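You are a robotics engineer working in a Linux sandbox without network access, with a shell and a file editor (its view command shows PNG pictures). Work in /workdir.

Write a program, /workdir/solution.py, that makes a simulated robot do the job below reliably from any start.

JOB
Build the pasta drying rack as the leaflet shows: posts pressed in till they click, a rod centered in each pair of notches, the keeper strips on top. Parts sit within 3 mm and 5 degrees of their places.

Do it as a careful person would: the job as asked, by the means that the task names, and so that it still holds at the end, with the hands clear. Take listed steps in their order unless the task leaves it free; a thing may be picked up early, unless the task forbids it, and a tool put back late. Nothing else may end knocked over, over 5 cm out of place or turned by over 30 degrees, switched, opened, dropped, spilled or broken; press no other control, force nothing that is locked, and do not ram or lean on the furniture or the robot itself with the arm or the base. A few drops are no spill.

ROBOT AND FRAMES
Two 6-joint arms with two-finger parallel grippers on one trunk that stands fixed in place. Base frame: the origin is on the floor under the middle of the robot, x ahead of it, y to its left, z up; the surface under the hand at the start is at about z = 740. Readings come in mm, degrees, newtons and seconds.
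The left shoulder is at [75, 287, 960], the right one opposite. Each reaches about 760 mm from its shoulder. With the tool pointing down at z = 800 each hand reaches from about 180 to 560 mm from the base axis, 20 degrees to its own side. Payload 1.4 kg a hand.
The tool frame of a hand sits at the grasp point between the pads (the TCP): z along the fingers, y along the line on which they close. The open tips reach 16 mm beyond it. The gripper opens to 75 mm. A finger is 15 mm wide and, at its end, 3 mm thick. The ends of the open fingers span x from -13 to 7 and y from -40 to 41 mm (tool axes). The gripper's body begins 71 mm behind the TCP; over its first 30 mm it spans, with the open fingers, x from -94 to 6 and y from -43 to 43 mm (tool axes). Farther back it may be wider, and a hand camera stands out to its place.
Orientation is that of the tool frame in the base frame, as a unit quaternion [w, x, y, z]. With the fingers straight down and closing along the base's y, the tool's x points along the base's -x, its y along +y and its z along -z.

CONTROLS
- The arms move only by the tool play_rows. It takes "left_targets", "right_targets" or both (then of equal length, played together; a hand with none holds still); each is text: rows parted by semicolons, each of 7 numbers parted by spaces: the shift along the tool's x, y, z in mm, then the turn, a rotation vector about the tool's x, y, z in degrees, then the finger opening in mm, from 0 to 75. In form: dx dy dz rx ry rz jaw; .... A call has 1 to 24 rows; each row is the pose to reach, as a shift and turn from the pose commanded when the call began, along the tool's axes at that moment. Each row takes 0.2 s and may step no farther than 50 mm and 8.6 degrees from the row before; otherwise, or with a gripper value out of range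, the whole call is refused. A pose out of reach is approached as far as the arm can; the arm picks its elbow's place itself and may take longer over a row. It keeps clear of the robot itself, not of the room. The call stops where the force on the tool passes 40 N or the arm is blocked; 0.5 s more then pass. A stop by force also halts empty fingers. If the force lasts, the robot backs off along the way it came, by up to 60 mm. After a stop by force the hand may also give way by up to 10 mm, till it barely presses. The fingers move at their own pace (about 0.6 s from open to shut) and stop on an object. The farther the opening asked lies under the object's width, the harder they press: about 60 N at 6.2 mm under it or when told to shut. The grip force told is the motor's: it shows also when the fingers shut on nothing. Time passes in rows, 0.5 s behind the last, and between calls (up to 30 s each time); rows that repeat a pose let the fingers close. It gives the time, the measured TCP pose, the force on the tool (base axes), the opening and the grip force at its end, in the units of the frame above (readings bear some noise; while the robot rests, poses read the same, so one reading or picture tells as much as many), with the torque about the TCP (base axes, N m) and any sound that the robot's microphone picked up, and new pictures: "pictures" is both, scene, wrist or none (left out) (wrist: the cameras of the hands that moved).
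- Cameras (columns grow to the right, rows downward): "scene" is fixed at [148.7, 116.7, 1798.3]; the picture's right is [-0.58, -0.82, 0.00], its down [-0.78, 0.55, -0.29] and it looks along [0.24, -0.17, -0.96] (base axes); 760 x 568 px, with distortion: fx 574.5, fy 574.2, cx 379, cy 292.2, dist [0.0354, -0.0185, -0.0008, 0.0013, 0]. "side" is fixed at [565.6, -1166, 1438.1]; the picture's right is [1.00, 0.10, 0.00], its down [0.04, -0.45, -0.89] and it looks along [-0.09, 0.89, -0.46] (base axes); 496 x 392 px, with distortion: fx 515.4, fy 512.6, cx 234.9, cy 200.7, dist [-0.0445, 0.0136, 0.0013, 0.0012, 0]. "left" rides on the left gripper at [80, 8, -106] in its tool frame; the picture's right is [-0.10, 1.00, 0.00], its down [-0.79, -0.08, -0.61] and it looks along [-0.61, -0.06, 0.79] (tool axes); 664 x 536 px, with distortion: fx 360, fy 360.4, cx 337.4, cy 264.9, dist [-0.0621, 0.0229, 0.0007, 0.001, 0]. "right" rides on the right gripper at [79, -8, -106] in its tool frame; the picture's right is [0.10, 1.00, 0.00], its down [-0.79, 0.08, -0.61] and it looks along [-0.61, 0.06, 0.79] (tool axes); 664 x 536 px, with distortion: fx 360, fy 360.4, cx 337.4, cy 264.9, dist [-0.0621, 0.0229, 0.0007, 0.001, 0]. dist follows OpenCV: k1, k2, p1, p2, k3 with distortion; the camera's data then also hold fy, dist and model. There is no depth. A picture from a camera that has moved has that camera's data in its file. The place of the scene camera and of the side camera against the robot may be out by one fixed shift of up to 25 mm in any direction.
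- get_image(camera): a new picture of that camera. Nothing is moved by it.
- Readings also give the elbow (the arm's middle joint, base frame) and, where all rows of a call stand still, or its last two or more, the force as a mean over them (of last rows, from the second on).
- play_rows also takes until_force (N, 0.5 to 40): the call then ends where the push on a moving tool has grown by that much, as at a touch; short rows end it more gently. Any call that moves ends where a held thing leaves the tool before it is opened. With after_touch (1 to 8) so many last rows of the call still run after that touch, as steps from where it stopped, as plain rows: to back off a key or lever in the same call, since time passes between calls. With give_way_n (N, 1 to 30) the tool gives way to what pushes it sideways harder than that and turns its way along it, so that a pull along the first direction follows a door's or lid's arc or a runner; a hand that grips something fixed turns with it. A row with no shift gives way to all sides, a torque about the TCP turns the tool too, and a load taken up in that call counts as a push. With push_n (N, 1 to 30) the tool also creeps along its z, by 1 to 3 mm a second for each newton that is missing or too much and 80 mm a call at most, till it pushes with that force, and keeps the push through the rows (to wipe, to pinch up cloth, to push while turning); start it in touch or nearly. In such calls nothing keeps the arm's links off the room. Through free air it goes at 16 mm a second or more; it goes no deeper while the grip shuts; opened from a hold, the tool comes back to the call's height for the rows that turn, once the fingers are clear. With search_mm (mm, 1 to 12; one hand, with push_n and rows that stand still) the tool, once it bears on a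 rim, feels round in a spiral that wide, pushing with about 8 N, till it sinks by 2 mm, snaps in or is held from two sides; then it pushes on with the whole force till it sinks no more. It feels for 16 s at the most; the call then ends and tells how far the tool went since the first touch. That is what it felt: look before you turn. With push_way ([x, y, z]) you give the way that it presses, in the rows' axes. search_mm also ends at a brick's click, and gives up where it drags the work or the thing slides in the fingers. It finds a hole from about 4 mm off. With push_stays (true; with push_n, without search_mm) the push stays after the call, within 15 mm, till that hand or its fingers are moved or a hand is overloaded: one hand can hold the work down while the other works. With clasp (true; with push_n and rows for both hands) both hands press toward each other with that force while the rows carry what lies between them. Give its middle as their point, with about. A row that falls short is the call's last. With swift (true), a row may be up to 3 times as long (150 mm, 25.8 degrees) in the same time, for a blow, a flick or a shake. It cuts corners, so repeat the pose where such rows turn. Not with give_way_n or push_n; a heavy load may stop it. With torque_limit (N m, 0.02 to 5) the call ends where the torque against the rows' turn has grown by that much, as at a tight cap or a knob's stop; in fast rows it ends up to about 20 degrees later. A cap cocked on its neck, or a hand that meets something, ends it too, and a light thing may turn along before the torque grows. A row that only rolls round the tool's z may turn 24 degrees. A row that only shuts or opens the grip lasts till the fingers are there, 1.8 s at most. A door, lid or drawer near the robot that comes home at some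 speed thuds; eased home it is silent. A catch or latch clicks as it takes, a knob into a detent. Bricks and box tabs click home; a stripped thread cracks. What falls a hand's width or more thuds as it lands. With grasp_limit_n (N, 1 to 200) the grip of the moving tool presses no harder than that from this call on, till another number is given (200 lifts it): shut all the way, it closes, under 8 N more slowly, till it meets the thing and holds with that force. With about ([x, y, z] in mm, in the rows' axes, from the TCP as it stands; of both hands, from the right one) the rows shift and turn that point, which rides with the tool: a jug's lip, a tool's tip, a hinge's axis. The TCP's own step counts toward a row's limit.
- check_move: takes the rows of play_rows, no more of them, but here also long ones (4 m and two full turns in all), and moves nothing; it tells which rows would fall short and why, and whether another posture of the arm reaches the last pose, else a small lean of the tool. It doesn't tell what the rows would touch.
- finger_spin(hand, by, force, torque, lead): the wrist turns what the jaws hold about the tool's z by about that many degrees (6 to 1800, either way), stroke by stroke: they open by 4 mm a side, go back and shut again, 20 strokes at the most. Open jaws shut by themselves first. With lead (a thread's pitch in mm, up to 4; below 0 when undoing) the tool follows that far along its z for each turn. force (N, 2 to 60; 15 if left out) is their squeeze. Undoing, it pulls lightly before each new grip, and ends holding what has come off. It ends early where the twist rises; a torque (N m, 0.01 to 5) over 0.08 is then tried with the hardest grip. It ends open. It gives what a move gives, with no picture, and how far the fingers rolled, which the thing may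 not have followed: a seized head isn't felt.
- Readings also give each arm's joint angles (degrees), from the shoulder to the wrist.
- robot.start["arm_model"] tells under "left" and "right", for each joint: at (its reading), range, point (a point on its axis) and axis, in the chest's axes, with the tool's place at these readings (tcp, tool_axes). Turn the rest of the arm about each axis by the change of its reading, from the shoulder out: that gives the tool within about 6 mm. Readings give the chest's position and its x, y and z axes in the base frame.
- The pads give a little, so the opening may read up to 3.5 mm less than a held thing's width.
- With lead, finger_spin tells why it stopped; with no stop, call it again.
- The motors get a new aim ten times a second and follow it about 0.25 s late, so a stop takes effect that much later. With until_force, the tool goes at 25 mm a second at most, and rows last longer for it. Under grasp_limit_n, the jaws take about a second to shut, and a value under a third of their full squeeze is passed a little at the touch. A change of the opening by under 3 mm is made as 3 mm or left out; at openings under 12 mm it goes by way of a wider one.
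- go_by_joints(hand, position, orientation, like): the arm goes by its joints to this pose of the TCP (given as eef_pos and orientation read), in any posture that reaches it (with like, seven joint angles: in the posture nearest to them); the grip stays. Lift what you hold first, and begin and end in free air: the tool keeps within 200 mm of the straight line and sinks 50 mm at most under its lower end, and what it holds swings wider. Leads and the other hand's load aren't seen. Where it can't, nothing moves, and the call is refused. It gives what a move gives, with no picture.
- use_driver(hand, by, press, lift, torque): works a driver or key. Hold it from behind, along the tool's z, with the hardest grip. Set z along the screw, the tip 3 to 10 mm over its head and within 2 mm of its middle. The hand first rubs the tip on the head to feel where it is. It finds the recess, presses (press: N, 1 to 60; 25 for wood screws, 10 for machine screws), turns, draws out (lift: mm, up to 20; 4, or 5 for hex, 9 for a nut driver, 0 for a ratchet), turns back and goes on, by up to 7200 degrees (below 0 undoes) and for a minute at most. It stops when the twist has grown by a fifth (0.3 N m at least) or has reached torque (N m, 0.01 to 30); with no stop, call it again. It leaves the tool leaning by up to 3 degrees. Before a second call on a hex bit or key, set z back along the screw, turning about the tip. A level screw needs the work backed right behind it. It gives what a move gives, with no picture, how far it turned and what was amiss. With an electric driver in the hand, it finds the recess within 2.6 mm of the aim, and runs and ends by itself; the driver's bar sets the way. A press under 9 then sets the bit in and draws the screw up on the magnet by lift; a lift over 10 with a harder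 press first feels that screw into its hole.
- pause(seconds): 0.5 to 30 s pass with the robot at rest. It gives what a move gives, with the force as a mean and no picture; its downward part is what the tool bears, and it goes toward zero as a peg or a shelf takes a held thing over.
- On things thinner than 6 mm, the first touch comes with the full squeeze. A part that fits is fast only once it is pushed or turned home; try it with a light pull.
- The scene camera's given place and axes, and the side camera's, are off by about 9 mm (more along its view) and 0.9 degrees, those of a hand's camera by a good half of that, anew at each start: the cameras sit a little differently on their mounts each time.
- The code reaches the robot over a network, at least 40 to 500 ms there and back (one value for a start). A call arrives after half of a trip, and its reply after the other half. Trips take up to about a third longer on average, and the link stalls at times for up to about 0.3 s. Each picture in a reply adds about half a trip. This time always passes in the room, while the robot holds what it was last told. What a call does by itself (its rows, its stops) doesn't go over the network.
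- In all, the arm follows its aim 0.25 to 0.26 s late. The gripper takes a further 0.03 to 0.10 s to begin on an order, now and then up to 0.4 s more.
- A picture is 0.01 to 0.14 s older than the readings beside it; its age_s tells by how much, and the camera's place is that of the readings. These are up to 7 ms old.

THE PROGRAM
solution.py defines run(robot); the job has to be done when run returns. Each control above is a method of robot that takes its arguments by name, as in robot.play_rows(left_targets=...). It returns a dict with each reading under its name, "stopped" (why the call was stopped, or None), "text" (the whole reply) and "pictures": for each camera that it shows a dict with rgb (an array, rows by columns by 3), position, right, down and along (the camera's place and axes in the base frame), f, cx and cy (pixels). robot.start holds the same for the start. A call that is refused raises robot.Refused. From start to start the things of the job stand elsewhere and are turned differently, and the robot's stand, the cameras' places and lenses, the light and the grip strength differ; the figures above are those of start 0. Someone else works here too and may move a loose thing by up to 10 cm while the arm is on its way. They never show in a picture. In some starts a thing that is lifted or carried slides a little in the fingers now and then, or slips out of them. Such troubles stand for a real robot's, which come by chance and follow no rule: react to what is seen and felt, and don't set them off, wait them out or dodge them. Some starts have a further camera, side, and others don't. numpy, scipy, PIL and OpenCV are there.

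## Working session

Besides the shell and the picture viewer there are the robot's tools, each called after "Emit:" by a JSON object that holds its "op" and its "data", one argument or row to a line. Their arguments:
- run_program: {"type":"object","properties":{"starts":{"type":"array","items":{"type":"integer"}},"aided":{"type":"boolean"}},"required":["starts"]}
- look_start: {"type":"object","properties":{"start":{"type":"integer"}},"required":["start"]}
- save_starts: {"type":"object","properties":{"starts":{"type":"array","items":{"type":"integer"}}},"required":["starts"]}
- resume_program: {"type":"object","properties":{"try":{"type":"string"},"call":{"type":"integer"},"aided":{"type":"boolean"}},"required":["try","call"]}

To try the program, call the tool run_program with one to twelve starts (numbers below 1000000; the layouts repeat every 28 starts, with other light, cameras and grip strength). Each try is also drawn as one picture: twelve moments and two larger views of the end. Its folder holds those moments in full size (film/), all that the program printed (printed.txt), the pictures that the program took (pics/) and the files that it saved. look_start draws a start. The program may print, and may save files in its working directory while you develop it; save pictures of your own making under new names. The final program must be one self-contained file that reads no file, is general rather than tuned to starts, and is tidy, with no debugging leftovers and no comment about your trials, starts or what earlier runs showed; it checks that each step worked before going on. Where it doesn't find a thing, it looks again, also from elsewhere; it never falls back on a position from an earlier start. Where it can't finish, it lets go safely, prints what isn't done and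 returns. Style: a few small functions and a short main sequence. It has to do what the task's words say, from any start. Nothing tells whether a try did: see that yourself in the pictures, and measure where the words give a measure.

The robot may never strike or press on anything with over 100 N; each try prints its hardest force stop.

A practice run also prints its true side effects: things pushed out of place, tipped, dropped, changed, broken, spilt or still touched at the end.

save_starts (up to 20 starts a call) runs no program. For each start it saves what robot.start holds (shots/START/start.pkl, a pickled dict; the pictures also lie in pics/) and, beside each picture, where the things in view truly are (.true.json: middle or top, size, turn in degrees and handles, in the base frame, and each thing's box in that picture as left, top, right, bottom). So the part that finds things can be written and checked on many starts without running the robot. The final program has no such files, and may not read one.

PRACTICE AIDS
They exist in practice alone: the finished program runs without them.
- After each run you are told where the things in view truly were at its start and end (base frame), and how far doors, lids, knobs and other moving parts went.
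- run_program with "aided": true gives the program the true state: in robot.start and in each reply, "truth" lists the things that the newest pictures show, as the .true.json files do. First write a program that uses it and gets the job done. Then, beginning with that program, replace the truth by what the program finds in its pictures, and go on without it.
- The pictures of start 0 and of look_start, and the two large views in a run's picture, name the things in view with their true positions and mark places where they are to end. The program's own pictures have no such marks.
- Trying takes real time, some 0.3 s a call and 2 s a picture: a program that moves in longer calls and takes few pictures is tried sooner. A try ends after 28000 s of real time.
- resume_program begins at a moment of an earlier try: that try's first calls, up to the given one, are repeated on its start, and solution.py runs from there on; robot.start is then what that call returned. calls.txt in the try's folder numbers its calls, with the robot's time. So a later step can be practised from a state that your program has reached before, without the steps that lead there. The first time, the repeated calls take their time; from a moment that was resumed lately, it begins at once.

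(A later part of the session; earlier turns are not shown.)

```bash
cd /workdir/src; cat f_motion.py g_grasps.py
```

```text
# ---------------------------------------------------------------- the robot in its surroundings

STIFFNESS = np.array([80, 80, 80, 10, 10, 10]) * 1000 * np.pi / 180     # N mm per degree
WEIGHT = {'post': .5, 'rail': .8, 'rod': .15, 'strip': .55}
EMPTY = 5                                                               # jaws shut further than this hold nothing
STRIDE = np.array([1.6, 1.6, 1.4, 1, .8, .6])                           # how much a joint's turn counts in a way's length
BODY = [(np.eye(4), (-200, -425, 797), (153, 425, 840), False), (np.eye(4), (-80, -40, 840), (20, 40, 1800), False),
        *[(pose((60, y, 0), (0, -90, 0)), (840, -48, -48), (990, 48, 48), True) for y in (-300, 300)]]


def gaps(points, solids):
    """Distance of each point from the nearest solid."""
    gap = np.full(points.shape[:-1], np.inf)
    for T, low, high, round_ in solids:
        d = np.abs((points - T[:3, 3]) @ T[:3, :3] - np.add(low, high) / 2)
        if round_:
            d[..., 1], d[..., 2] = np.hypot(d[..., 1], d[..., 2]), 0
        gap = np.minimum(gap, (np.maximum(d - np.subtract(high, low) / 2, 0) ** 2).sum(-1))
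    return np.sqrt(gap)


class World:
    """The robot, what is known of the things around it, and the plain moves."""

    def __init__(self, robot):
        self.robot, self.estimate, self.clicks = robot, Estimate(), 0
        self.arms = {name: Arm(self.estimate, name, robot.start) for name in ('left', 'right')}
        self.cameras = {name: arm.camera for name, arm in self.arms.items()}
        self.cameras['scene'] = Frame(self.estimate, camera_pose(robot.start['pictures']['scene']), [15, 15, 15, .7, .7, .7])
        self.casts = {name: [] for name in self.cameras}
        shapes = [base_shape(), holder_shape(), *[post_shape()] * 4, *[rail_shape(), strip_shape()] * 2, *[rod_shape()] * 9]
        self.parts = [Part(self.estimate, shape) for shape in shapes]
        self.base, self.holder = self.parts[:2]
        self.overviews = []     # pictures from above with everything in its place: the first, and the last few
        self.table = None       # its front right and back left corners
        self.fixtures = {'table': (np.eye(4), (-500, -1500, 0), (1500, 1500, TABLE)), 'plate': (np.eye(4), *PLATE.solids[0, :6].reshape(2, 3))}
        for arm in self.arms.values():
            self.anchor(arm)

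    def other(self, arm):
        return self.arms['right' if arm.name == 'left' else 'left']

    def of_kind(self, kind):
        return [part for part in self.parts if part.kind == kind]

    def known(self):
        return [part for part in self.parts if part.known]

    def view(self, name):
        return View(self, name, self.robot.get_image(camera=name)['pictures'][name])

    def solids(self, skip=()):
        """Pose, low and high corner and roundness of all that may be hit."""
        solids = [(*box, False) for name, box in self.fixtures.items() if name not in skip]
        for part in self.parts:
            if part.known and part not in skip:
                own = part.shape.solids
                own = own if part.kind == 'post' else [np.r_[own[:, :3].min(0), own[:, 3:].max(0)]]
                solids += [(part.pose(), solid[:3], solid[3:6], solid[6]) for solid in own]
        return solids

    def clearance(self, arm, postures, solids=None, opening=None, cargo=True, partner=None, spare=0):
        """How far the arm, and what it holds, stays from everything in these postures.

        partner gives balls to keep clear of in place of the other arm as it stands.
        """
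        postures = np.atleast_2d(postures)
        middles, radii = arm.bulk(postures, opening, cargo)
        as_read, sizes = arm.balls(postures - arm.errors[:6], opening, arm.root)
        clear = np.minimum(gaps(middles, self.solids([arm.held]) if solids is None else solids) - spare, gaps(middles, BODY))
        clear = np.minimum((clear - radii)[:, 1:].min(1), (gaps(as_read, BODY) - sizes)[:, 1:].min(1) - 14)
        clear = np.minimum(clear, link_poses(postures * [0, 1, 1, 1, 1, 1])[4, :, 0, 3] - 50)    # the wrist stays ahead of the shoulder
        others = self.other(arm).all_balls() if partner is None else partner
        for k, balls in enumerate(middles):
            own = cdist(balls[FIRST_OF_HAND + 2:], balls[:FIRST_OF_WRIST]) - radii[FIRST_OF_HAND + 2:, None] - radii[:FIRST_OF_WRIST]
            other = cdist(balls, others[:, :3]) - radii[:, None] - others[:, 3]
            clear[k] = min(clear[k], own.min() - 10, other.min(initial=np.inf) - 25)
        return clear

    def route(self, arm, goal, spare, tries):
        """Postures by which the arm gets to the goal without touching anything, or None."""
        ends, solids = np.array([arm.joints, goal]), self.solids([arm.held])
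        at_ends = self.clearance(arm, ends, solids, spare=spare) - 2

        def free(a, b):
            way = np.linspace(a, b, int(norm((b - a) * STRIDE) / 3) + 2)
            need = np.minimum(18, (at_ends + (.6 + spare / 25) * cdist(way * STRIDE, ends * STRIDE)).min(1))
            return all((self.clearance(arm, way[k::4], solids, spare=spare) >= need[k::4]).all() for k in range(min(4, len(way))))

        def nearest(tree, posture):
            return min(tree, key=lambda way: norm((way[-1] - posture) * STRIDE))

        def shortened(way):
            last = next(k for k in range(len(way) - 1, 0, -1) if k == 1 or free(way[0], way[k]))
            return [way[0]] + (way[last:] if last == len(way) - 1 else shortened(way[last:]))

        if free(*ends):
            return list(ends)
        trees = [[end] for end in ends[:, None].tolist()]
        for k in range(tries):
            lure = ends[0] + RANDOM.uniform() * (goal - ends[0]) + RANDOM.normal(0, RANDOM.uniform(10, 60), 6)
            lure = ends[k % 2] - [0, 40, 0, -10, 0, 0] if k < 4 else lure       # first try going over the top
            way = nearest(trees[k % 2], lure)
            step = way[-1] + unit((lure - way[-1]) * STRIDE) / STRIDE * RANDOM.uniform(8, 35)
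            step = np.clip(step, JOINT_LOW + 4, JOINT_HIGH - 4)
            if free(np.array(way[-1]), step):
                trees[k % 2].append(way + [step])
                back = nearest(trees[1 - k % 2], step)
                if free(step, np.array(back[-1])):
                    way = list(np.array(way + [step] + back[::-1]))
                    return shortened(way[::-1] if k % 2 else way)

    def paced(self, arm, a, b):
        """Postures from a to b, a row each. The wrist trails, so the less room there is, the slower."""
        shares = np.linspace(0, 1, int(norm((b - a) * STRIDE) / 3) + 2)
        way = a + np.outer(shares, b - a)
        middles, radii = arm.bulk(way[1:])
        speed = np.clip((gaps(middles, self.solids([arm.held])) - radii).min(1) / 80, .25, .9)
        rows = np.r_[0, np.cumsum(row_counts(link_poses(way)[6]) / speed + 1e-6)]
        return a + np.outer(np.interp(eased(rows[-1]), rows / rows[-1], shares), b - a)

    def take(self, reply):
        self.clicks += reply['text'].count('snap')
        for arm in self.arms.values():
            arm.read(reply)

    def anchor(self, arm):
        """Tell the arm to be where it is, so that the pose it is commanded to is known."""
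        T = arm.root @ link_poses(arm.q)[6]
        reply = self.robot.go_by_joints(hand=arm.name, position=T[:3, 3].tolist(),
                                        orientation=np.roll(Rotation.from_matrix(T[:3, :3]).as_quat(), 1).tolist())
        arm.command = T
        self.take(reply)

    def send(self, commands, **options):
        """Play commanded poses, the same number for each arm."""
        while len(next(iter(commands.values()))):
            rows = {arm.name + '_targets': ';'.join(' '.join(f'{v:.3f}' for v in (*offset(arm.command, T), arm.opening))
                                                    for T in poses[:24]) for arm, poses in commands.items()}
            reply = self.robot.play_rows(**rows, **options)
            for arm, poses in commands.items():
                arm.command = poses[:24][-1]
            self.take(reply)
            if reply['stopped'] or 'out of reach' in reply['text']:
                for arm in commands:
                    self.anchor(arm)
                raise Trouble(f'a move ended early: {reply["stopped"] or "out of reach"}')
            if any(arm.held and arm.width < EMPTY for arm in commands):
                raise Trouble('a part has slipped out')
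            commands = {arm: poses[24:] for arm, poses in commands.items()}

    def follow(self, ways, forces=0, **options):
        """Lead arms through true postures, a row each, bearing down with these forces.

        The commands lead by what friction and load take.
        """
        commands = {}
        for arm, postures in ways.items():
            last, way, poses = arm.joints, np.zeros(6), [arm.command]
            for joints, force in zip(postures, np.broadcast_to(forces, len(postures))):
                moves = np.abs(joints - last) > .06
                way, last = np.where(moves, np.sign(joints - last), way), np.where(moves, joints, last)
                q = arm.order(joints, way) + arm.yielding(joints, force)
                if arm.held:
                    q -= arm.yielding(joints, WEIGHT[arm.held.kind], arm.held.local[:3, 3])
                poses.append(arm.root @ link_poses(np.clip(q, JOINT_LOW, JOINT_HIGH))[6])
            commands[arm] = poses
        steps = np.max([row_counts(poses) for poses in commands.values()], 0)
        self.send({arm: [T for A, B, step in zip(poses, poses[1:], steps) for T in between(A, B, int(step) + 1)]
                   for arm, poses in commands.items()}, **options)

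    def travel(self, arm, goal, may_ask=True):
        """Go to a posture through free air; the other arm may be asked to make way."""
        if not leeway(goal) > 0:
            raise Trouble(f'out of the {arm.name} arm\'s reach')
        self.unhook(arm)
        way = self.route(arm, goal, 22, 150) or self.route(arm, goal, 0, 1200)
        if way is None and may_ask:
            self.travel(self.other(arm), self.other(arm).rest, False)
            way = self.route(arm, goal, 0, 1200) or self.route(arm, goal, -9, 2400)
        if way is None:
            raise Trouble(f'no free way for the {arm.name} arm')
        arm.start_afresh()
        self.follow({arm: np.vstack([self.paced(arm, a, b) for a, b in zip(way, way[1:])] + [goal])})

    def unhook(self, arm):
        """Lift what the arm holds till it is clear of whatever it rests in."""
        for _ in range(4 if arm.held else 0):
            balls = arm.held.shape.balls()
            if (gaps(apply(arm.held.pose(), balls[:, :3]), self.solids([arm.held])) - balls[:, 3]).min() < 12:
                self.glide(arm, shifted(0, 0, 18) @ arm.pose())

    def glide(self, arm, goal, speed=60):
        """Go straight toward a pose of the tool, as far as the arm reaches."""
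        A, d = arm.pose(), offset(arm.pose(), goal)
        shares = eased(5 * max(norm(d[:3]), 4 * norm(d[3:])) / speed)
        postures = np.r_[[arm.joints], arm.posture(np.array([A @ pose(d[:3] * f, d[3:] * f) for f in shares]))]
        postures = postures[np.minimum.accumulate(leeway(postures)) > min(0, leeway(arm.joints)) - 2]
        self.follow({arm: np.r_[postures[1:], postures[-1:]]})

    def aim(self, arm, goal, points=((0, 0, 16),)):
        """Glide through free air, and learn from what is missed.

        Each joint that moves adds its own scatter, so those that steer sideways rest if these points of the tool allow it.
        """
        before, target = arm.joints, arm.posture(goal)
        plain = arm.shoulder.local @ link_poses(np.where([1, 0, 0, 0, 1, 1], before, target))[6]
        if norm(apply(plain, points) - apply(goal, points), axis=1).max() < .8 and norm(offset(plain, goal)[3:]) < .8:
            goal, target = plain, arm.posture(plain)
        self.glide(arm, goal)
        way = np.nan_to_num(target - before)
        arm.learn(target, np.sign(way) * (np.abs(way) > .1))

    def jaws(self, arm, opening, **options):
        arm.opening = opening
        self.send({arm: [arm.command]}, **options)


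def row_counts(poses):
    """How many rows each step from pose to pose takes at the least."""
    return np.array([np.max(norm(offset(A, B).reshape(2, 3), axis=1) / [49, 8.4]) for A, B in zip(poses, poses[1:])])


def eased(rows):
    """Shares of a way that takes so many rows at full speed, begun and ended gently."""
    steps = np.r_[.4, np.ones(int(rows)), .5, .2] if rows > 1 else np.r_[.7, .3]
    return np.cumsum(steps) / steps.sum()


# ---------------------------------------------------------------- choosing grasps

JAWS = {'post': (22, 40), 'rail': (22, 36), 'tooth': (19, 28), 'rolled': (22, 31), 'rod': (12, 23), 'strip': (22, 36)}
STATIONS = {'post': (175, 155, 125, 95), 'rail': range(-80, 81, 32), 'rod': range(-36, 37, 12), 'strip': range(-75, 76, 25)}
BACK_OFF = {'post': 75, 'rail': 45, 'rod': 45, 'strip': 45}  # the hand comes and goes this far along its fingers
LIFT = 45
NO_BALLS = np.zeros((0, 4))
ROUND = 'post', 'rod'


def jaws_for(kind, hold):
    """The width of what this hold closes on, and how wide the jaws open for it."""
    return JAWS[kind if kind != 'rail' else 'tooth' if abs(hold[0, 1]) > .7 else 'rolled' if hold[2, 2] > -.2 else 'rail']


def spins(kind):
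    """Turns about a part's long axis that the jaws can make up for."""
    return np.array([turned(angle, 0, 0) for angle in (range(0, 360, 10) if kind in ROUND else range(-21, 22, 7))])


def alike(kind, poses):
    """All the poses in which a part fills these places."""
    turns = spins(kind) if kind in ROUND else np.eye(4)[None]
    turns = turns if kind == 'post' else np.r_[turns, turned(0, 0, 180) @ turns]
    return (np.reshape(poses, (-1, 1, 4, 4)) @ turns).reshape(-1, 4, 4)


def holds(part, stations):
    """Poses of the tool in a part's axes, and what speaks against each. A rail on the wrong face is taken by the very tips."""
    T, body, roll = part.pose(), part.shape.balls(), part.roll()
    standing, tools, costs = T[2, 0] > .7, [], []
    for station, tilt, flip in itertools.product(stations, range(-85, 51, 5), (0, 180)):
        if standing:
            depth, cost = 0, abs(stations[0] - station) / 40 + ((90 + tilt) / 35) ** 2
        else:
            sin, cos = np.abs(np.sin(np.radians(tilt))), np.cos(np.radians(tilt))
            in_cradle = part.kind == 'rod' and T[2, 3] > TABLE + 12 and abs(T[2, 3] - TABLE - DECK - 6) > 4
            depth = 7 if in_cradle else 16 + (8 * sin + (11 if roll else 2.8) - part.shape.solids[:, 5].max()) / cos
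            cost = ((station - np.mean(stations)) / 45) ** 2 + (tilt / 35) ** 2 + 20 * bool(roll)
        tool = turned(-roll, 0, 0) @ pose(station * X, (0, 180 - tilt, 0)) @ pose(-depth * Z, flip * Z)
        room = cdist(apply(tool, HAND_BALLS[:, :3]), body[:, :3]) - HAND_BALLS[:, 3:] - body[:, 3]
        if room.min() > 3 and depth < 20 + 4 * bool(roll):
            tools.append(tool)
            costs.append(cost)
    for station, tilt, flip in itertools.product(stations, range(-20, 21, 10), (-90, 90)) if part.kind == 'rail' and not roll else ():
        tools.append(pose((station, 0, 1.5 + abs(tilt) / 9), (180 + tilt, 0, 0)) @ pose(-16 * Z, flip * Z))     # by a tooth
        costs.append(12 + (station / 45) ** 2 + (tilt / 20) ** 2)
    return np.array(tools), np.array(costs) + RANDOM.uniform(1, 2, len(costs)) * part.setbacks


def raised(poses, rise):
    """Poses lifted by so much, and out from under the robot's plate if they are near it."""
    poses = poses.copy()
    poses[..., :3, 3] += rise * Z + np.clip(220 - poses[..., :1, 3], 0, .6 * rise) * X
    return poses


def stages(arm, tools, back, rise):
    """Postures at these poses of the tool, backed off from them by half and in full, and raised."""
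    return arm.posture(np.array([tools, tools @ shifted(0, 0, -back / 2), tools @ shifted(0, 0, -back), raised(tools, rise)]))


def strain(postures):
    """Grows toward the joints' limits, and is infinite at them."""
    room = np.nan_to_num(np.minimum(postures - JOINT_LOW, JOINT_HIGH - postures), nan=0)
    return np.where(room.min(-1) > 6, 10 * np.exp(-np.maximum(room, 0) / 9).sum(-1), np.inf)


def leaning(kind, poses):
    """What speaks against a grasp that comes at a lying part from the side."""
    return (8 if kind in ROUND else 100) * np.maximum(0, 1 - poses[:, 2, 2] - np.abs(poses[:, 2, 0]))


Plan = namedtuple('Plan', 'cost arm part hold spin goal postures')


def plan_move(world, arm, part, goals, hover, tools, tool_costs, turns):
    """The best way for this arm to bring the part to one of the goals, or None."""
    back = BACK_OFF[part.kind]
    postures = [stages(arm, part.pose() @ turns @ tools[:, None], back, LIFT), stages(arm, goals @ tools[:, None], back, hover)]
    costs = [strain(postures[0]).max(0) + leaning(part.kind, part.pose() @ turns if part.kind in ROUND else turns),
             strain(postures[1]).max(0) + leaning(part.kind, goals)]
    if arm.held is part:
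        postures[0][:], costs[0][:] = arm.joints, 0
    checked, solids = set(), world.solids([part])
    for _ in range(1500):
        total = tool_costs + costs[0].min(1) + costs[1].min(1)
        h = total.argmin()
        if np.isinf(total[h]):
            break
        choice = [(end, h, costs[end][h].argmin()) for end in (0, 1)]
        for end, _, k in [c for c in choice[arm.held is part:] if c not in checked]:
            checked.add((end, h, k))
            room = world.clearance(arm, postures[end][:, h, k], solids, jaws_for(part.kind, tools[h])[1], False, NO_BALLS)
            if (room < [1.5, 3, 6, 6]).any():
                costs[end][h, k] = np.inf
                break
        else:
            return Plan(total[h], arm, part, tools[h], turns[choice[0][2]], goals[choice[1][2]],
                        np.concatenate([postures[end][:, h, k] for end, _, k in choice]))


def plan_grip(world, arm, post, stations, goal, pressing=False):
    """The best way for this arm to take hold of a post that stands in the base, and go with it to the goal."""
    tools, costs = holds(post, stations)
    tools, costs = (spins('post')[:, None] @ tools).reshape(-1, 4, 4), np.tile(costs, len(spins('post')))
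    if pressing:
        costs = costs + np.nan_to_num(400 / utmost(arm.posture(post.pose() @ tools)))
    return plan_move(world, arm, post, goal[None], 0, tools, costs, np.eye(4)[None])


def utmost(postures):
    """The hardest push downward before a joint trails its command so far that the arm counts as blocked."""
    return 8.6 / np.abs(Arm.yielding(postures, 1)).max(-1)


def best_plan(world, parts, goals, hover):
    """The best way to bring one of the parts to one of the goals, or None."""
    plans = []
    for part, arm in itertools.product(parts, world.arms.values()):
        if arm.held is part:
            plans.append(plan_move(world, arm, part, goals, hover, inv(part.local)[None], np.zeros(1), np.eye(4)[None]))
        elif world.other(arm).held is not part:
            plans.append(plan_move(world, arm, part, goals, hover, *holds(part, STATIONS[part.kind]), spins(part.kind)))
    return min(filter(None, plans), key=lambda plan: plan.cost, default=None)
```

```bash
cd /workdir/src; cat h_looking.py h_skills.py
```

```text
# ---------------------------------------------------------------- looking

NUDGE = np.array([1, 1, 0, 0, 0, .3])       # how a thing that stands on the table may shift


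def viewpoints(arm, target, distances):
    """Random postures in which the hand's camera has the target in the middle above the fingers."""
    n = 4000
    heading, down, roll = RANDOM.uniform((-180, 15, -180), (180, 90, 180), (n, 3)).T
    tools = np.tile(np.eye(4), (n, 1, 1))
    sight = Rotation.from_euler('ZYZ', np.c_[heading, 90 + down, roll], degrees=True)
    tools[:, :3, :3] = (sight * Rotation.from_euler('y', 16, degrees=True)).as_matrix()
    eyes = target - sight.apply(Z) * RANDOM.uniform(*distances, (n, 1))
    tools[:, :3, 3] = eyes - tools[:, :3, :3] @ arm.camera.local[:3, 3]
    postures = arm.posture(tools)
    return postures[leeway(postures) > 10]


def watch(world, arm, points, others=(), distances=(180, 450), anew=0):
    """Bring the arm to where its camera sees the points, well clear of these postures of the other arm.

    With anew, the posture differs by at least that much from the present one.
    """
    other, solids, parts = world.other(arm), world.solids(), [part for part in world.parts if part.known]
    busy = other.all_balls(others) if len(others) else other.all_balls()
    postures = np.r_[[arm.joints], viewpoints(arm, points.mean(0), distances)]
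    cameras = arm.shoulder.local @ link_poses(postures)[6] @ arm.camera.local
    local = apply(inv(cameras), points)
    right, down = np.moveaxis(local[..., :2] / np.maximum(local[..., 2:], 1), -1, 0)
    framed = (np.abs(right) < .82) & (down > -.68) & (down < np.maximum(-.17, np.abs(right) - .55))
    way = norm((postures - arm.joints) * STRIDE, axis=1)
    costs = norm(local, axis=2).mean(1) / 100 + way / 150 + .7 * (way > 0) + strain(postures) / 3 + 20 * (way < anew)
    best, least = None, np.inf
    for k in np.argsort(costs + 12 * (1 - framed.mean(1)))[:1500]:
        if costs[k] + 12 * (1 - framed[k].mean()) < least and world.clearance(arm, postures[k], solids, 75, partner=busy)[0] > 30:
            seen = framed[k] & in_sight(points, cameras[k, :3, 3], busy, parts)
            if costs[k] + 12 * (1 - seen.mean()) < least:
                best, least = k, costs[k] + 12 * (1 - seen.mean())
    print('  watch', arm.name, best, round(least, 1))  # DEV
    if best != 0:
        goal = arm.rest if best is None else postures[best]
        if world.clearance(arm, goal)[0] < 10:
            world.travel(other, other.rest)
        arm.opening = arm.opening if arm.held else 75
        world.travel(arm, goal)


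def refit(views, part, trials, about, plenty):
    """Fit the pictures after each trial till that share of the edges shows, and keep the one in which most do.

    A trial is a change of the part's pose, and doubt to add to it and to the base. Tells whether the part shows, and the rack;
    where one picture shows them plainly, less is asked of the others.
    """
    world = views[0].world
    parts, before, outcomes = world.known(), world.estimate.saved(), []
    groups = np.array([[other is part, other is not part and world.base in (other, other.parent)] for other in parts])

    def fit():
        due, seen = np.stack([(tally * [1, enough]).T @ groups for tally, enough in (view.fit(parts) for view in views)], 1)
        return due.sum(0), seen.sum(0), (seen >= np.maximum(.8 * due, 30)).any(0)

    for k, (change, doubt, nudge) in enumerate(trials):
        world.estimate.restore(before)
        part.local = part.local @ change
        part.blur(doubt, about)
        world.base.blur(nudge * NUDGE)
        due, seen, plain = fit()
        if part is not world.base and realign(part, views):
            print('  realigned', max(realign.last, key=realign.last.get), round(max(realign.last.values()) - realign.last[0]))  # DEV
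            due, seen, plain = fit()
        print('  refit', k, part.kind, due.round(), seen.round(), plain)  # DEV
        outcomes.append((seen.sum() - 8 * k, seen >= np.where(plain, .4, .6) * due - 10, world.estimate.saved()))
        if (seen >= plenty * due - 10).all():
            break
    _, shown, best = max(outcomes, key=lambda outcome: outcome[0])
    world.estimate.restore(best)
    return shown


def confirm(world, part, cameras, doubt, about=np.zeros(3)):
    """Whether pictures show the part and the rack where they are thought to be, if need be after allowing for more doubt."""
    views = [world.view(name) for name in cameras]
    trials = [(np.eye(4), np.multiply(doubt, times), nudge) for times, nudge in ((0, 0), (1, 0), (1, 5), (3, 12))]
    shown, stands = refit(views, part, trials, about, .78)
    if not stands:
        world.base.lose()
    elif shown and 'scene' in cameras:
        world.overviews[1:] = world.overviews[1:][-15:] + [views[cameras.index('scene')].picture['rgb']]
    return shown


def free_arm(world, place):
    arm = world.arms['left' if place[1] > 0 else 'right']
    return world.other(arm) if arm.held else arm


def examine(overview, part):
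    """Look closely whether a part lies where the picture from above has it, and which way round."""
    world, points = overview.world, apply(part.pose(), part.shape.balls()[:, :3])
    arm = free_arm(world, points.mean(0))
    watch(world, arm, points[::len(points) // 6], distances=(200, 400), anew=20)
    view = world.view(arm.name)
    trials = [(turn, [12, 12, 12, 6, 5, 3], 0) for turn in ATTITUDES[part.kind]] * 2
    shown = refit([overview, view], part, [(np.eye(4), 0, 0)] if part.parent else trials, part.shape.balls()[:, :3].mean(0), 2)[0]
    due, seen = view.fit([part], 2)[0][0]
    print('  examined', part.kind, shown, round(due), round(seen), part.pose()[:3, 3], part.pose()[:3, 0], part.pose()[:3, 2])  # DEV
    sunken = gaps(apply(part.pose(), part.shape.balls()[:, :3]), world.solids([part])) < 2
    return shown and seen >= max(.6 * due - 5, 20) and sunken.mean() < .3


def rest(world):
    for arm in sorted(world.arms.values(), key=lambda arm: -arm.pose()[2, 3]):
        if np.abs(arm.joints - arm.rest).max() > 5:
            world.travel(arm, arm.rest)


def scan(world, view, vet=None):
    """Correct the estimate by a picture, and look in it for all that is missing; tells whether the picture fitted."""
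    fitted = bool(world.known()) and view.fit(world.known(), .7)[1]
    for kind in ('base', 'holder', 'post', 'rail', 'strip', 'rod'):
        all(part.known or find(view, part, vet) for part in world.of_kind(kind))
    return fitted


def search(world, near):
    """Look for all that is missing, from above and then from close by, beginning near this place."""
    rest(world)
    scan(world, world.view('scene'), examine)
    spots = itertools.product(*[np.linspace(low + 70, high - 150, n) for low, high, n in zip(*world.table, (3, 6))])
    for spot in sorted(spots, key=lambda spot: norm(spot - near[:2]))[:12]:
        if world.known() == world.parts:
            break
        arm = free_arm(world, spot)
        watch(world, arm, np.r_[spot, TABLE + 30] + 130 * np.array([Y, -Y, X / 3, -X / 3]), distances=(300, 450), anew=20)
        scan(world, world.view(arm.name))


def review(world):
    """Look from above whether the loose things still lie where they did, and find those that do not."""
    rest(world)
    parts, overview = world.known(), world.view('scene')
    for part, (due, seen) in zip(parts, overview.fit(parts)[0]):
        if seen < .55 * due - 10 and part.seat is None and part.parent not in world.arms.values():
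            print('  gone?', part.kind, round(due), round(seen))  # DEV
            if part.kind not in SEATS or not examine(overview, part):
                part.lose()
    missing = [part for part in world.parts if not part.known]
    if missing:
        search(world, missing[0].pose()[:3, 3])


def calibrate(world, arm, middle):
    """Learn an arm's errors from five views that agree. Two views that do not fit cast doubt on those before them."""
    fitted = []
    for x, y in ((-60, 60), (-60, 130), (-150, 0), (0, 280), (-60, 200)) * 3:
        watch(world, arm, middle[None] + (x, y * arm.side, 35), distances=(230, 380), anew=70)
        fitted.append(scan(world, world.view(arm.name)))
        print('  calibrate', fitted, arm.errors[:6])  # DEV
        if sum(fitted) == 5:
            break
        if fitted.count(False) == 2:
            world.estimate.forget(np.r_[arm.index, arm.shoulder.index, arm.camera.index])
            fitted = []
    world.travel(arm, arm.rest)


def survey(world):
    """Move the arms aside, find everything, and learn the arms' errors from views of it."""
    world.fixtures['unseen'] = np.eye(4), (170, -1500, 0), (1500, 1500, TABLE + 265)
    for arm in world.arms.values():
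        world.follow({arm: [arm.joints - [0, 22, 0, 0, 0, 0]]})
    rest(world)
    overview = world.view('scene')
    world.overviews.append(overview.picture['rgb'])
    scan(world, overview)
    find_fixtures(overview)
    if all(part.known for part in [world.base, *world.of_kind('post')]):
        del world.fixtures['unseen']
    middle = world.base.pose()[:3, 3] if world.base.known else np.r_[world.table.mean(0), TABLE]
    for arm in world.arms.values():
        calibrate(world, arm, middle)
    find_fixtures(overview)
    if world.known() != world.parts:
        search(world, middle - 300 * X)
    world.fixtures.pop('unseen', None)
    rods, T = cradle(world)
    for x in (-75, 75) if rods else ():
        world.fixtures['batten', x] = T, (x - 12, -165, -CRADLE), (x + 12, 165, -4)


# ---------------------------------------------------------------- picking and placing

# For each kind of part, in its own axes: how far above its seat it begins to go in, the points that do, the points to
# watch meanwhile, and how it may lie in its seat.
Fit = namedtuple('Fit', 'entry ends sights looseness')
FITS = {'post': Fit(TENON, [(-TENON, 0, 0)], [(2, 0, 0), (30, 0, 0), (90, 0, 0)], (1.5, .2, .2, 0, 1, 1)),
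        'rail': Fit(PIN, [(-SPAN, 0, 0), (SPAN, 0, 0)], [(-SPAN, 0, 40), (SPAN, 0, 40), (0, 0, 40)], (.5, .5, .5, .5, .1, .1)),
        'rod': Fit(12, [(-GAUGE, 0, 0), (GAUGE, 0, 0)], [(-110, 0, 8), (110, 0, 8)], (2, .4, .4, 0, .2, .2)),
        'strip': Fit(PIN - 22, [(-SPAN, 0, 0), (SPAN, 0, 0)], [(-SPAN, 0, 22), (SPAN, 0, 22), (0, 0, 22)], (.5, .5, .5, .5, .1, .1))}
HOVER = 25                                  # a part is brought to this far above its entry


def tool_for(arm, goal):
    """The pose of the tool that brings what it holds to the goal."""
    return goal @ inv(arm.held.local)


def misfit(part, T):
    """How far the part's ends are from where they would be in this pose: to the side, and in height."""
    ends = FITS[part.kind].ends
    miss = min((apply(part.pose(), ends) - apply(T, ends[::way]) for way in (1, -1)), key=norm)
    return norm(miss[:, :2], axis=1).max(), miss[:, 2].max()


def sits(world, part, seat):
    T = world.base.pose() @ seat
    aside, height = misfit(part, T)
    upright = part.kind == 'rod' or part.pose()[2, :3] @ T[2, :3] > .997
    print('  sits', part.kind, round(aside, 2), round(height, 2), upright)  # DEV
    covered = any(strip.seat is not None for strip in world.of_kind('strip'))
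    loosely = part.kind == 'post' and not part.clicked
    return part.known and upright and aside < (4.5 if part.kind != 'rod' else 3 if covered else 2.2) and abs(height) < (5 if loosely else 2.2)


def grasp(world, plan):
    arm, part = plan.arm, plan.part

    def tool(back):
        return part.pose() @ plan.spin @ plan.hold @ shifted(0, 0, -back)

    if arm.held:
        raise Trouble(f'the {arm.name} hand is not free')
    width, arm.opening = jaws_for(part.kind, plan.hold)
    part.setbacks += 1
    world.travel(arm, arm.posture(tool(BACK_OFF[part.kind])))
    if not confirm(world, part, (arm.name, 'scene'), [5, 5, 5, 2, 2, 2]):
        part.lose()
        raise Trouble(f'a {part.kind} is not where it was')
    for back in (28, 18, 0):
        world.aim(arm, tool(back))
    if norm(offset(tool(0), arm.pose())[:3]) > 2:
        world.aim(arm, tool(0))
    print('  grasp miss', offset(tool(0), arm.pose()))  # DEV
    if norm(offset(tool(0), arm.pose())[1:3]) < 5:
        world.jaws(arm, 0)
    print('  shut', offset(tool(0), arm.pose()), arm.width)  # DEV
    if not -4.5 < arm.width - width < 2:
        let_go(world, arm, part)
        part.blur([3, 3, 3, 2, 2, 2])
        raise Trouble(f'missed a {part.kind}')
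    part.setbacks -= 1


def pick(world, plan):
    arm, part = plan.arm, plan.part
    grasp(world, plan)
    meant = arm.pose() @ inv(plan.hold)
    miss, across = offset(meant, part.pose() @ plan.spin), np.abs(plan.hold[:3, 1])
    part.put(meant @ pose(miss[:3] * (1 - across), miss[3:] * across), np.r_[1 - .7 * across, 0, 0, 0], arm)
    part.blur(np.r_[0, 0, 0, .3 + .2 * across], inv(part.local)[:3, 3])
    arm.held, part.seat, part.fallen = part, None, False
    world.glide(arm, raised(arm.pose(), LIFT), 70)
    inspect(world, arm, .2, (arm.name, 'scene'))


def let_go(world, arm, part):
    arm.held = None
    arm.start_afresh()
    world.jaws(arm, jaws_for(part.kind, inv(part.pose()) @ arm.pose())[1])
    world.glide(arm, arm.pose() @ shifted(0, 0, -BACK_OFF[part.kind]), 70)


def inspect(world, arm, share, cameras=None):
    """See how the part lies in the hand, allowing for that share of a slide."""
    part = arm.held
    grip = inv(part.local)[:3, 3]
    if part.kind == 'post' and arm.width < 15 and grip[0] < BARREL:     # it has slid till the fingers hold its pin
        part.local, share = part.local @ shifted(grip[0] - BARREL - PIN / 2, 0, 0), 2
        grip = inv(part.local)[:3, 3]
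    across = np.abs(part.local[1, :3]) > .7
    slide = np.r_[np.where(across, .3, (6, 4, 4)), np.where(across, 3, .3)]
    part.blur(np.maximum(share * slide, [slide[0] / 3, 0, 0, 0, 0, 0]), grip)
    shown = confirm(world, part, cameras or (world.other(arm).name, arm.name, 'scene'), slide, grip)
    print('  in hand', inv(part.local)[:3, 3], inv(part.local)[:3, 2], arm.width)  # DEV
    if not world.base.known:
        raise Trouble('the base has moved')
    return shown


def insert(world, arm, goal):
    """Lower the part into its seat; the goal is given in the base's axes."""
    part, entry = arm.held, FITS[arm.held.kind].entry

    def place(height=0):
        return shifted(*aside, height) @ world.base.pose() @ goal

    def lower(height, speed):
        world.glide(arm, shifted(0, 0, height - (part.pose() - place())[2, 3]) @ arm.pose(), speed)
        print('  down', height, np.round(misfit(part, place()), 2), arm.force)  # DEV
        return misfit(part, place())[1] < max(height, 0) + 5.5

    aside = np.zeros(2)
    world.travel(arm, arm.posture(tool_for(arm, place(entry + HOVER))))
    for attempt in range(10):
        if attempt % 3 == 2:
            watch(world, world.other(arm), apply(place(), FITS[part.kind].sights), anew=40)
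        world.base.blur(NUDGE * (3 if attempt else .5))
        inspect(world, arm, .5 if attempt else .15)
        aside = RANDOM.normal(0, .2 * attempt, 2) * (part.kind != 'rod')
        for height in (15, *(9, 4) * 4):
            world.aim(arm, tool_for(arm, place(entry + height)), apply(part.local, FITS[part.kind].ends))
            off = misfit(part, place())[0]
            if height == 4 and off < 1.3 or height == 9 and off > 6:
                break
        print('  over', np.round(misfit(part, place()), 2), offset(place(), part.pose())[3:])  # DEV
        if off < 3 and lower(entry - 9, 25) and lower(-1.5, 35) and inspect(world, arm, .1):
            if max(misfit(part, world.base.pose() @ goal)) < {'post': 5, 'rod': 1.6}.get(part.kind, 4):
                return
        lower(entry + 18, 60)
    raise Trouble(f'a {part.kind} does not go in')


def install(world, plan, seat):
    """Carry the part to its seat, with the other hand looking on, and see that it sits."""
    arm, part, eye = plan.arm, plan.part, world.other(plan.arm)
    goal = inv(world.base.pose()) @ plan.goal
    watch(world, eye, apply(world.base.pose() @ seat, FITS[part.kind].sights), plan.postures)
    if not arm.held:
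        pick(world, plan)
    insert(world, arm, goal)
    along = offset(world.base.pose() @ goal, part.pose())[0] * (part.kind in ROUND)
    part.put(world.base.pose() @ goal @ shifted(along, 0, 0), FITS[part.kind].looseness, world.base)
    let_go(world, arm, part)
    if not confirm(world, part, (eye.name, arm.name, 'scene'), [5, 5, 5, 0, 3, 3]):
        part.lose()
    if not sits(world, part, seat):
        raise Trouble(f'a {part.kind} does not sit right')
    part.seat = seat


def press(world, post):
    """Take the post from above and press it in, harder and harder, till it clicks."""
    if post.clicked:
        return
    plans = [plan_grip(world, arm, post, (178, 170), post.pose(), True) for arm in world.arms.values()]
    if not any(plans):
        raise Trouble('no way to press a post')
    plan = min(filter(None, plans), key=lambda plan: plan.cost)
    arm, eye = plan.arm, world.other(plan.arm)
    watch(world, eye, apply(post.pose(), FITS['post'].sights), plan.postures)
    grasp(world, plan)
    clicks, posture = world.clicks, arm.joints
    print('press', arm.name, round(plan.cost, 1), utmost(posture), plan.hold[:3, 2])  # DEV
    try:
        for force in np.linspace(0, min(38, 1.2 * utmost(posture)), 7)[1:]:
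            world.follow({arm: [posture] * 3}, [force - 3, force, force])
            print('  press', force, arm.force, world.clicks, (arm.pose() - arm.shoulder.local @ link_poses(posture)[6])[:3, 3])  # DEV
            if world.clicks > clicks:
                break
        world.follow({arm: [posture] * 3}, [force / 2, 0, 0])
    finally:
        post.clicked = world.clicks > sum(other.clicked for other in world.of_kind('post'))
        post.put(post.pose() @ shifted(offset(post.local, post.seat)[0] * post.clicked, 0, 0), (.5, .2, .2, 0, .5, .5), world.base)
        world.base.blur(NUDGE)
        let_go(world, arm, post)
    confirm(world, post, (eye.name, arm.name, 'scene'), [3, 1, 1, 0, 1, 1])
    print('  pressed', offset(world.base.pose() @ post.seat, post.pose()))  # DEV
    if not post.clicked:
        raise Trouble('a post does not click')


def lay_down(world, plan):
    arm, part, tipped = plan.arm, plan.part, plan.part.roll()
    if world.clearance(arm, plan.postures, [], cargo=False).min() < 25:
        world.travel(world.other(arm), world.other(arm).rest)
    if not arm.held:
        pick(world, plan)
    world.travel(arm, arm.posture(tool_for(arm, shifted(0, 0, 30) @ plan.goal)))
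    inspect(world, arm, .2, (arm.name, 'scene'))
    world.aim(arm, tool_for(arm, shifted(0, 0, 12) @ plan.goal))
    world.glide(arm, tool_for(arm, shifted(0, 0, -2) @ plan.goal), 30)
    miss = offset(plan.goal, part.pose())
    part.put(plan.goal @ pose(miss[:3] * [1, 1, 0], miss[3:] * Z), [1.5, 1.5, .5, .3, .2, .5])
    let_go(world, arm, part)
    if tipped or not confirm(world, part, (arm.name, 'scene'), [5, 5, 2, 1, 1, 3]):
        part.lose()
        raise Trouble(f'a {part.kind} has moved on being put down')
```

```bash
cd /workdir/src; cat i_building.py z_main.py
```

```text
# ---------------------------------------------------------------- making room and building

TIPPING = 56        # turned by this much, a square bar falls onto its next face


def loose(world, *kinds):
    return [part for part in world.parts if part.kind in kinds and part.known and part.seat is None]


def empty_seats(world, kind):
    return [seat for seat in SEATS[kind] if not any(part.seat is seat for part in world.parts)]


def resting_places(world, part, reserved=()):
    """Poses where a part may lie for a while: on the free table, or for a rail across the rods.

    A rail on the wrong face is set on an edge, so that it tips over toward the right one.
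    """
    balls, solids = part.shape.balls(), world.solids([part, 'table']) + BODY + list(reserved)
    n = 3000
    places = np.tile(np.eye(4), (n, 1, 1))
    places[:, :3, :3] = Rotation.from_euler('z', RANDOM.uniform(0, 360, (n, 1)), degrees=True).as_matrix()
    places[:, :2, 3] = RANDOM.uniform(world.table[0], (600, world.table[1, 1]), (n, 2))
    places[:, 2, 3] = TABLE + part.shape.solids[:, 5].max()
    middles = apply(places, balls[:, :3])
    on_table = ((middles[..., :2] > world.table[0] + 25) & (middles[..., :2] < world.table[1] - 25)).all((1, 2))
    places = list(places[on_table][gaps(middles[on_table], solids).min(1) > 38][:40])
    if part.roll():
        return [shifted(0, 0, 6.5) @ T @ turned(part.roll() - np.sign(part.roll()) * TIPPING, 0, 0) for T in places]
    rods, T = cradle(world)
    if part.kind == 'rail' and len(rods) == 9:
        across = [T @ pose((x, 0, 17), 90 * Z) for x in (-70, -35, 0, 35, 70)]
        others = world.solids([part, 'table', *rods, ('batten', -75), ('batten', 75)])
        places = [T for T in across if gaps(apply(T, balls[:, :3]), others).min() > 35] + places
    return places


def onward_cost(world, part, place, goals):
    """What it would take to bring the part from this place to one of the goals."""
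    double = copy.copy(part)
    double.local, double.parent, part.known = place, None, False
    plan = best_plan(world, [double], goals, FITS[part.kind].entry + HOVER)
    part.known = True
    return plan.cost if plan else np.inf


def set_aside(world, part, onward, reserved=(), limit=np.inf):
    """Move a part to a place from which it can be taken on to one of the onward poses, at a cost within the limit."""
    sockets = empty_seats(world, 'post') if part.kind == 'post' else []
    flat = [] if sockets and part.parent in (world.holder, world.base) else resting_places(world, part, reserved)
    options = []
    for k, place in enumerate([world.base.pose() @ seat for seat in sockets] + flat):
        cost = onward_cost(world, part, place, onward) if len(onward) and not part.roll() else 0
        plan = cost < limit and best_plan(world, [part], alike(part.kind, place), TENON + HOVER if sockets else 30)
        if plan:
            options.append((plan.cost + cost, k, plan))
        if len(options) == 8:
            break
    if options:
        total, k, plan = min(options)
        print('aside', part.kind, plan.arm.name, round(plan.cost, 1), plan.goal[:3, 3], round(total - plan.cost, 1), plan.hold[:3, 3], plan.hold[:3, 2])  # DEV
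        install(world, plan, sockets[k]) if k < len(sockets) else lay_down(world, plan)
        part.seat = None
    return bool(options)


def fill(world, kind, seat):
    """Put a part into this seat; where no one grasp does that well, by way of a stop in between."""
    put_down(world, but=kind)
    T = world.base.pose() @ seat
    goals, parts = alike(kind, T), loose(world, kind)
    first = [part for part in parts if any(arm.held is part for arm in world.arms.values())]
    first = first or [part for part in parts if part.fallen or part.parent is world.base or norm(part.pose()[:3, 3] - T[:3, 3]) < 60]
    parts = first[:1] or sorted(parts, key=lambda part: part.pose()[0, 3])[:4]
    plan = best_plan(world, parts, goals, FITS[kind].entry + HOVER)
    cost = plan.cost if plan else np.inf
    if cost > 14 and any(set_aside(world, part, goals, limit=cost - 8) for part in parts):
        plan = best_plan(world, loose(world, kind), goals, FITS[kind].entry + HOVER)
    if plan is None:
        raise Trouble(f'no way to bring a {kind} to its place')
    print('fill', kind, seat[:2, 3], plan.arm.name, round(plan.cost, 1), plan.hold[:3, 3], plan.hold[:3, 2], 't', world.robot.clock)  # DEV
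    install(world, plan, seat)


def berth(world):
    """The place for the base that the hands reach well and that it can slide to, and the bars in the way."""
    now, bars_ = world.base.pose(), loose(world, 'rail', 'strip')
    corners = np.array([(180, 85, 15), (-180, 85, 15), (-180, -85, 15), (180, -85, 15)])
    outline = np.concatenate([np.linspace(a, b, 20) for a, b in zip(corners, np.roll(corners, 1, 0))])
    goals = np.array([now] + [shifted(x - now[0, 3], y, 0) @ now @ turned(0, 0, turn) for x, y, turn in
                              itertools.product(range(350, int(now[0, 3]), 15), range(-60, 61, 10), range(-15, 16, 5))])
    swept = np.array([apply(between(now, goal, 8), outline) for goal in goals])
    fixed = world.solids([world.base, *world.of_kind('post'), *bars_, 'table', 'leaflet']) + BODY
    room = {bar: gaps(swept, [solid for solid in world.solids() if np.allclose(solid[0], bar.pose())]).min(2) for bar in bars_}
    costs = (np.maximum(0, apply(goals, [(0, -GAUGE, 0)])[:, 0, 0] - 425) / 5 + np.abs(goals[:, 0, 0]) * 8
             + np.abs(goals[:, 1, 3] - now[1, 3]) / 40 + 2 * (np.arange(len(goals)) > 0)
             + np.maximum(0, world.table[0, 0] + 10 - swept[:, -1, :, 0].min(1)) + 40 * np.exp(-gaps(swept, fixed).min((1, 2)) / 4))
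    for bar, gap in room.items():
        if bar.kind == 'strip':
            costs += 8 * (gap.min(1) < 8) + 4 * np.exp(-gap[:, -1] / 25)
    k = costs.argmin()
    print('berth', now[:2, 3], goals[k, :2, 3], turn_of(now)[2], turn_of(goals[k])[2], costs[k], costs[0], world.table.ravel())  # DEV
    return (goals[k], [bar for bar in bars_ if room[bar][k].min() < (8 if bar.kind == 'strip' else 50)]) if k else (None, [])


def pull(world, goal):
    """Slide the base to the goal, with a hand low on each of its two posts."""
    posts = sorted((post for post in world.of_kind('post') if post.seat is not None), key=lambda post: -post.pose()[1, 3])
    plans = [plan_grip(world, arm, post, (50, 70, 90, 110), goal @ post.local) for arm, post in zip(world.arms.values(), posts)]
    if not all(plans):
        raise Trouble('no way to take hold of the base')
    print('pull', [(round(p.cost, 1), p.hold[:3, 3].round(), p.hold[:3, 2].round(2)) for p in plans])  # DEV
    rest(world)
    gripping, before = [], world.base.pose()
    try:
        for plan in plans:
            grasp(world, plan)
            gripping.append(plan)
        grips = {arm: inv(before) @ arm.pose() for arm in world.arms.values()}
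        steps = int(norm(offset(before, goal)[:3]) / 20) + 2
        for way in np.r_[between(before, goal, 3 * steps), [goal] * 3].reshape(-1, 3, 4, 4):
            world.follow({arm: arm.posture(way @ grip) for arm, grip in grips.items()}, 2)
            for arm, grip in grips.items():
                arm.bias += .6 * (arm.posture(way[-1] @ grip) - arm.joints)
            world.base.put(way[-1], 8 * NUDGE + [0, 0, .2, .1, .1, 0])
            print('  pulling', [(arm.pose() - way[-1] @ grip)[:3, 3] for arm, grip in grips.items()])  # DEV
    finally:
        for plan in gripping:
            plan.arm.start_afresh()
        world.follow({arm: [arm.joints] * 2 for arm in world.arms.values()})
        for plan in gripping:
            let_go(world, plan.arm, plan.part)
    for part, cameras in ((world.base, ('scene', 'left', 'right')), *zip(posts, (['left'], ['right']))):
        if not confirm(world, part, cameras, 10 * NUDGE if part is world.base else [3, 0, 0, 0, 1, 1]):
            part.lose()
    print('pulled', offset(goal, world.base.pose()))  # DEV


def bring_base_near(world):
    """The top of the rack is within reach only if the base stands near."""
    put_down(world)
    review(world)
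    goal, in_the_way = berth(world)
    if goal is not None:
        reserved = [(T, (-180, -85, 0), (180, 85, 30), False) for T in between(world.base.pose(), goal, 3)]
        for bar in sorted(in_the_way, key=lambda bar: bar.kind):
            if not set_aside(world, bar, alike(bar.kind, goal @ SEATS[bar.kind]), reserved):
                raise Trouble(f'no place to set a {bar.kind} aside')
        pull(world, goal)


def recover(world):
    """After a step that failed: find out what the hands hold and where everything is."""
    for arm in world.arms.values():
        if arm.held and arm.width < EMPTY:
            arm.held.lose()
            arm.held.fallen, arm.held = True, None
    if world.known() != world.parts:
        review(world)
    for part in world.parts:
        if part.seat is not None and not sits(world, part, part.seat):
            part.seat = None


def persist(world, step, *arguments, tries=8):
    """Try a step till it works; tells whether it did."""
    for attempt in range(tries):
        try:
            if attempt or world.known() != world.parts:
                recover(world)
            step(world, *arguments)
            return True
        except (Trouble, world.robot.Refused) as trouble:
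            print(f'{step.__name__}: {trouble}')
    return False


def audit(world, kind):
    """Look from both hands whether the parts of this kind still sit in their places, and closely where that is in doubt."""
    seated = [part for part in world.of_kind(kind) if part.seat is not None]
    for part in seated:
        part.blur(np.divide(FITS[kind].looseness, 2))
    for arm in world.arms.values():
        watch(world, arm, apply(world.base.pose(), [(x * arm.side, y, RAIL_LEVEL) for x in (0, SPAN) for y in (-110, 110)]))
        parts = world.known()
        for part, (due, seen) in zip(parts, world.view(arm.name).fit(parts)[0]):
            if part in seated and seen < .5 * due - 10:
                print('  audit', part.kind, round(due), round(seen))  # DEV
                part.lose()
    for part in [part for part in seated if part.known and not sits(world, part, part.seat)]:
        part.blur(FITS[kind].looseness)
        for arm in world.arms.values():
            watch(world, arm, apply(part.pose(), FITS[kind].sights), anew=30)
            confirm(world, part, [arm.name], FITS[kind].looseness)
    recover(world)


def complete(world, kind):
    """Fill all seats of a kind and see that they are; tells whether that worked."""
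    for _ in range(4):
        filled = [persist(world, fill, kind, seat) for seat in empty_seats(world, kind)]
        if not all(filled) or not all(persist(world, press, post) for post in world.of_kind('post')):
            return False
        persist(world, audit, kind)
        if not empty_seats(world, kind):
            return True
    return False


def put_down(world, but=None):
    """Free the hands, except of a part of that kind."""
    for arm in world.arms.values():
        if arm.held and arm.held.kind != but and not set_aside(world, arm.held, []):
            raise Trouble(f'no place to put a {arm.held.kind} down')


def withdraw(world):
    """Move the hands clear; what they still hold is first lowered onto whatever lies under it."""
    for arm, part in [(arm, arm.held) for arm in world.arms.values() if arm.held]:
        balls, drops = part.shape.balls(), np.arange(0, 800, 2)
        room = gaps(apply(part.pose(), balls[:, :3]) - drops[:, None, None] * Z, world.solids([part])) - balls[:, 3]
        try:
            world.glide(arm, shifted(0, 0, -drops[(room.min(1) < 0).argmax()]) @ arm.pose(), 40)
        finally:
            part.put(part.pose(), 5)
            let_go(world, arm, part)
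    rest(world)


def build(world):
    """The leaflet's steps in their order, as far as they work."""
    for seat in SEATS['post'][:2]:
        if not persist(world, fill, 'post', seat):
            return
    for post in world.of_kind('post'):
        if post.seat is not None:
            persist(world, press, post, tries=1)
    persist(world, bring_base_near)
    all(complete(world, kind) for kind in SEATS)


def run(robot):
    world = World(robot)
    try:
        survey(world)
        build(world)
    except (Trouble, robot.Refused) as trouble:
        print(trouble)
    persist(world, put_down, tries=3)
    persist(world, withdraw)
    undone = [f'{len(empty_seats(world, kind))} {kind}s to place' for kind in SEATS if empty_seats(world, kind)]
    undone += ['posts to press in'] * (not all(post.clicked for post in world.of_kind('post')))
    print('Not done: ' + ', '.join(undone) if undone else 'The rack is built.')
```

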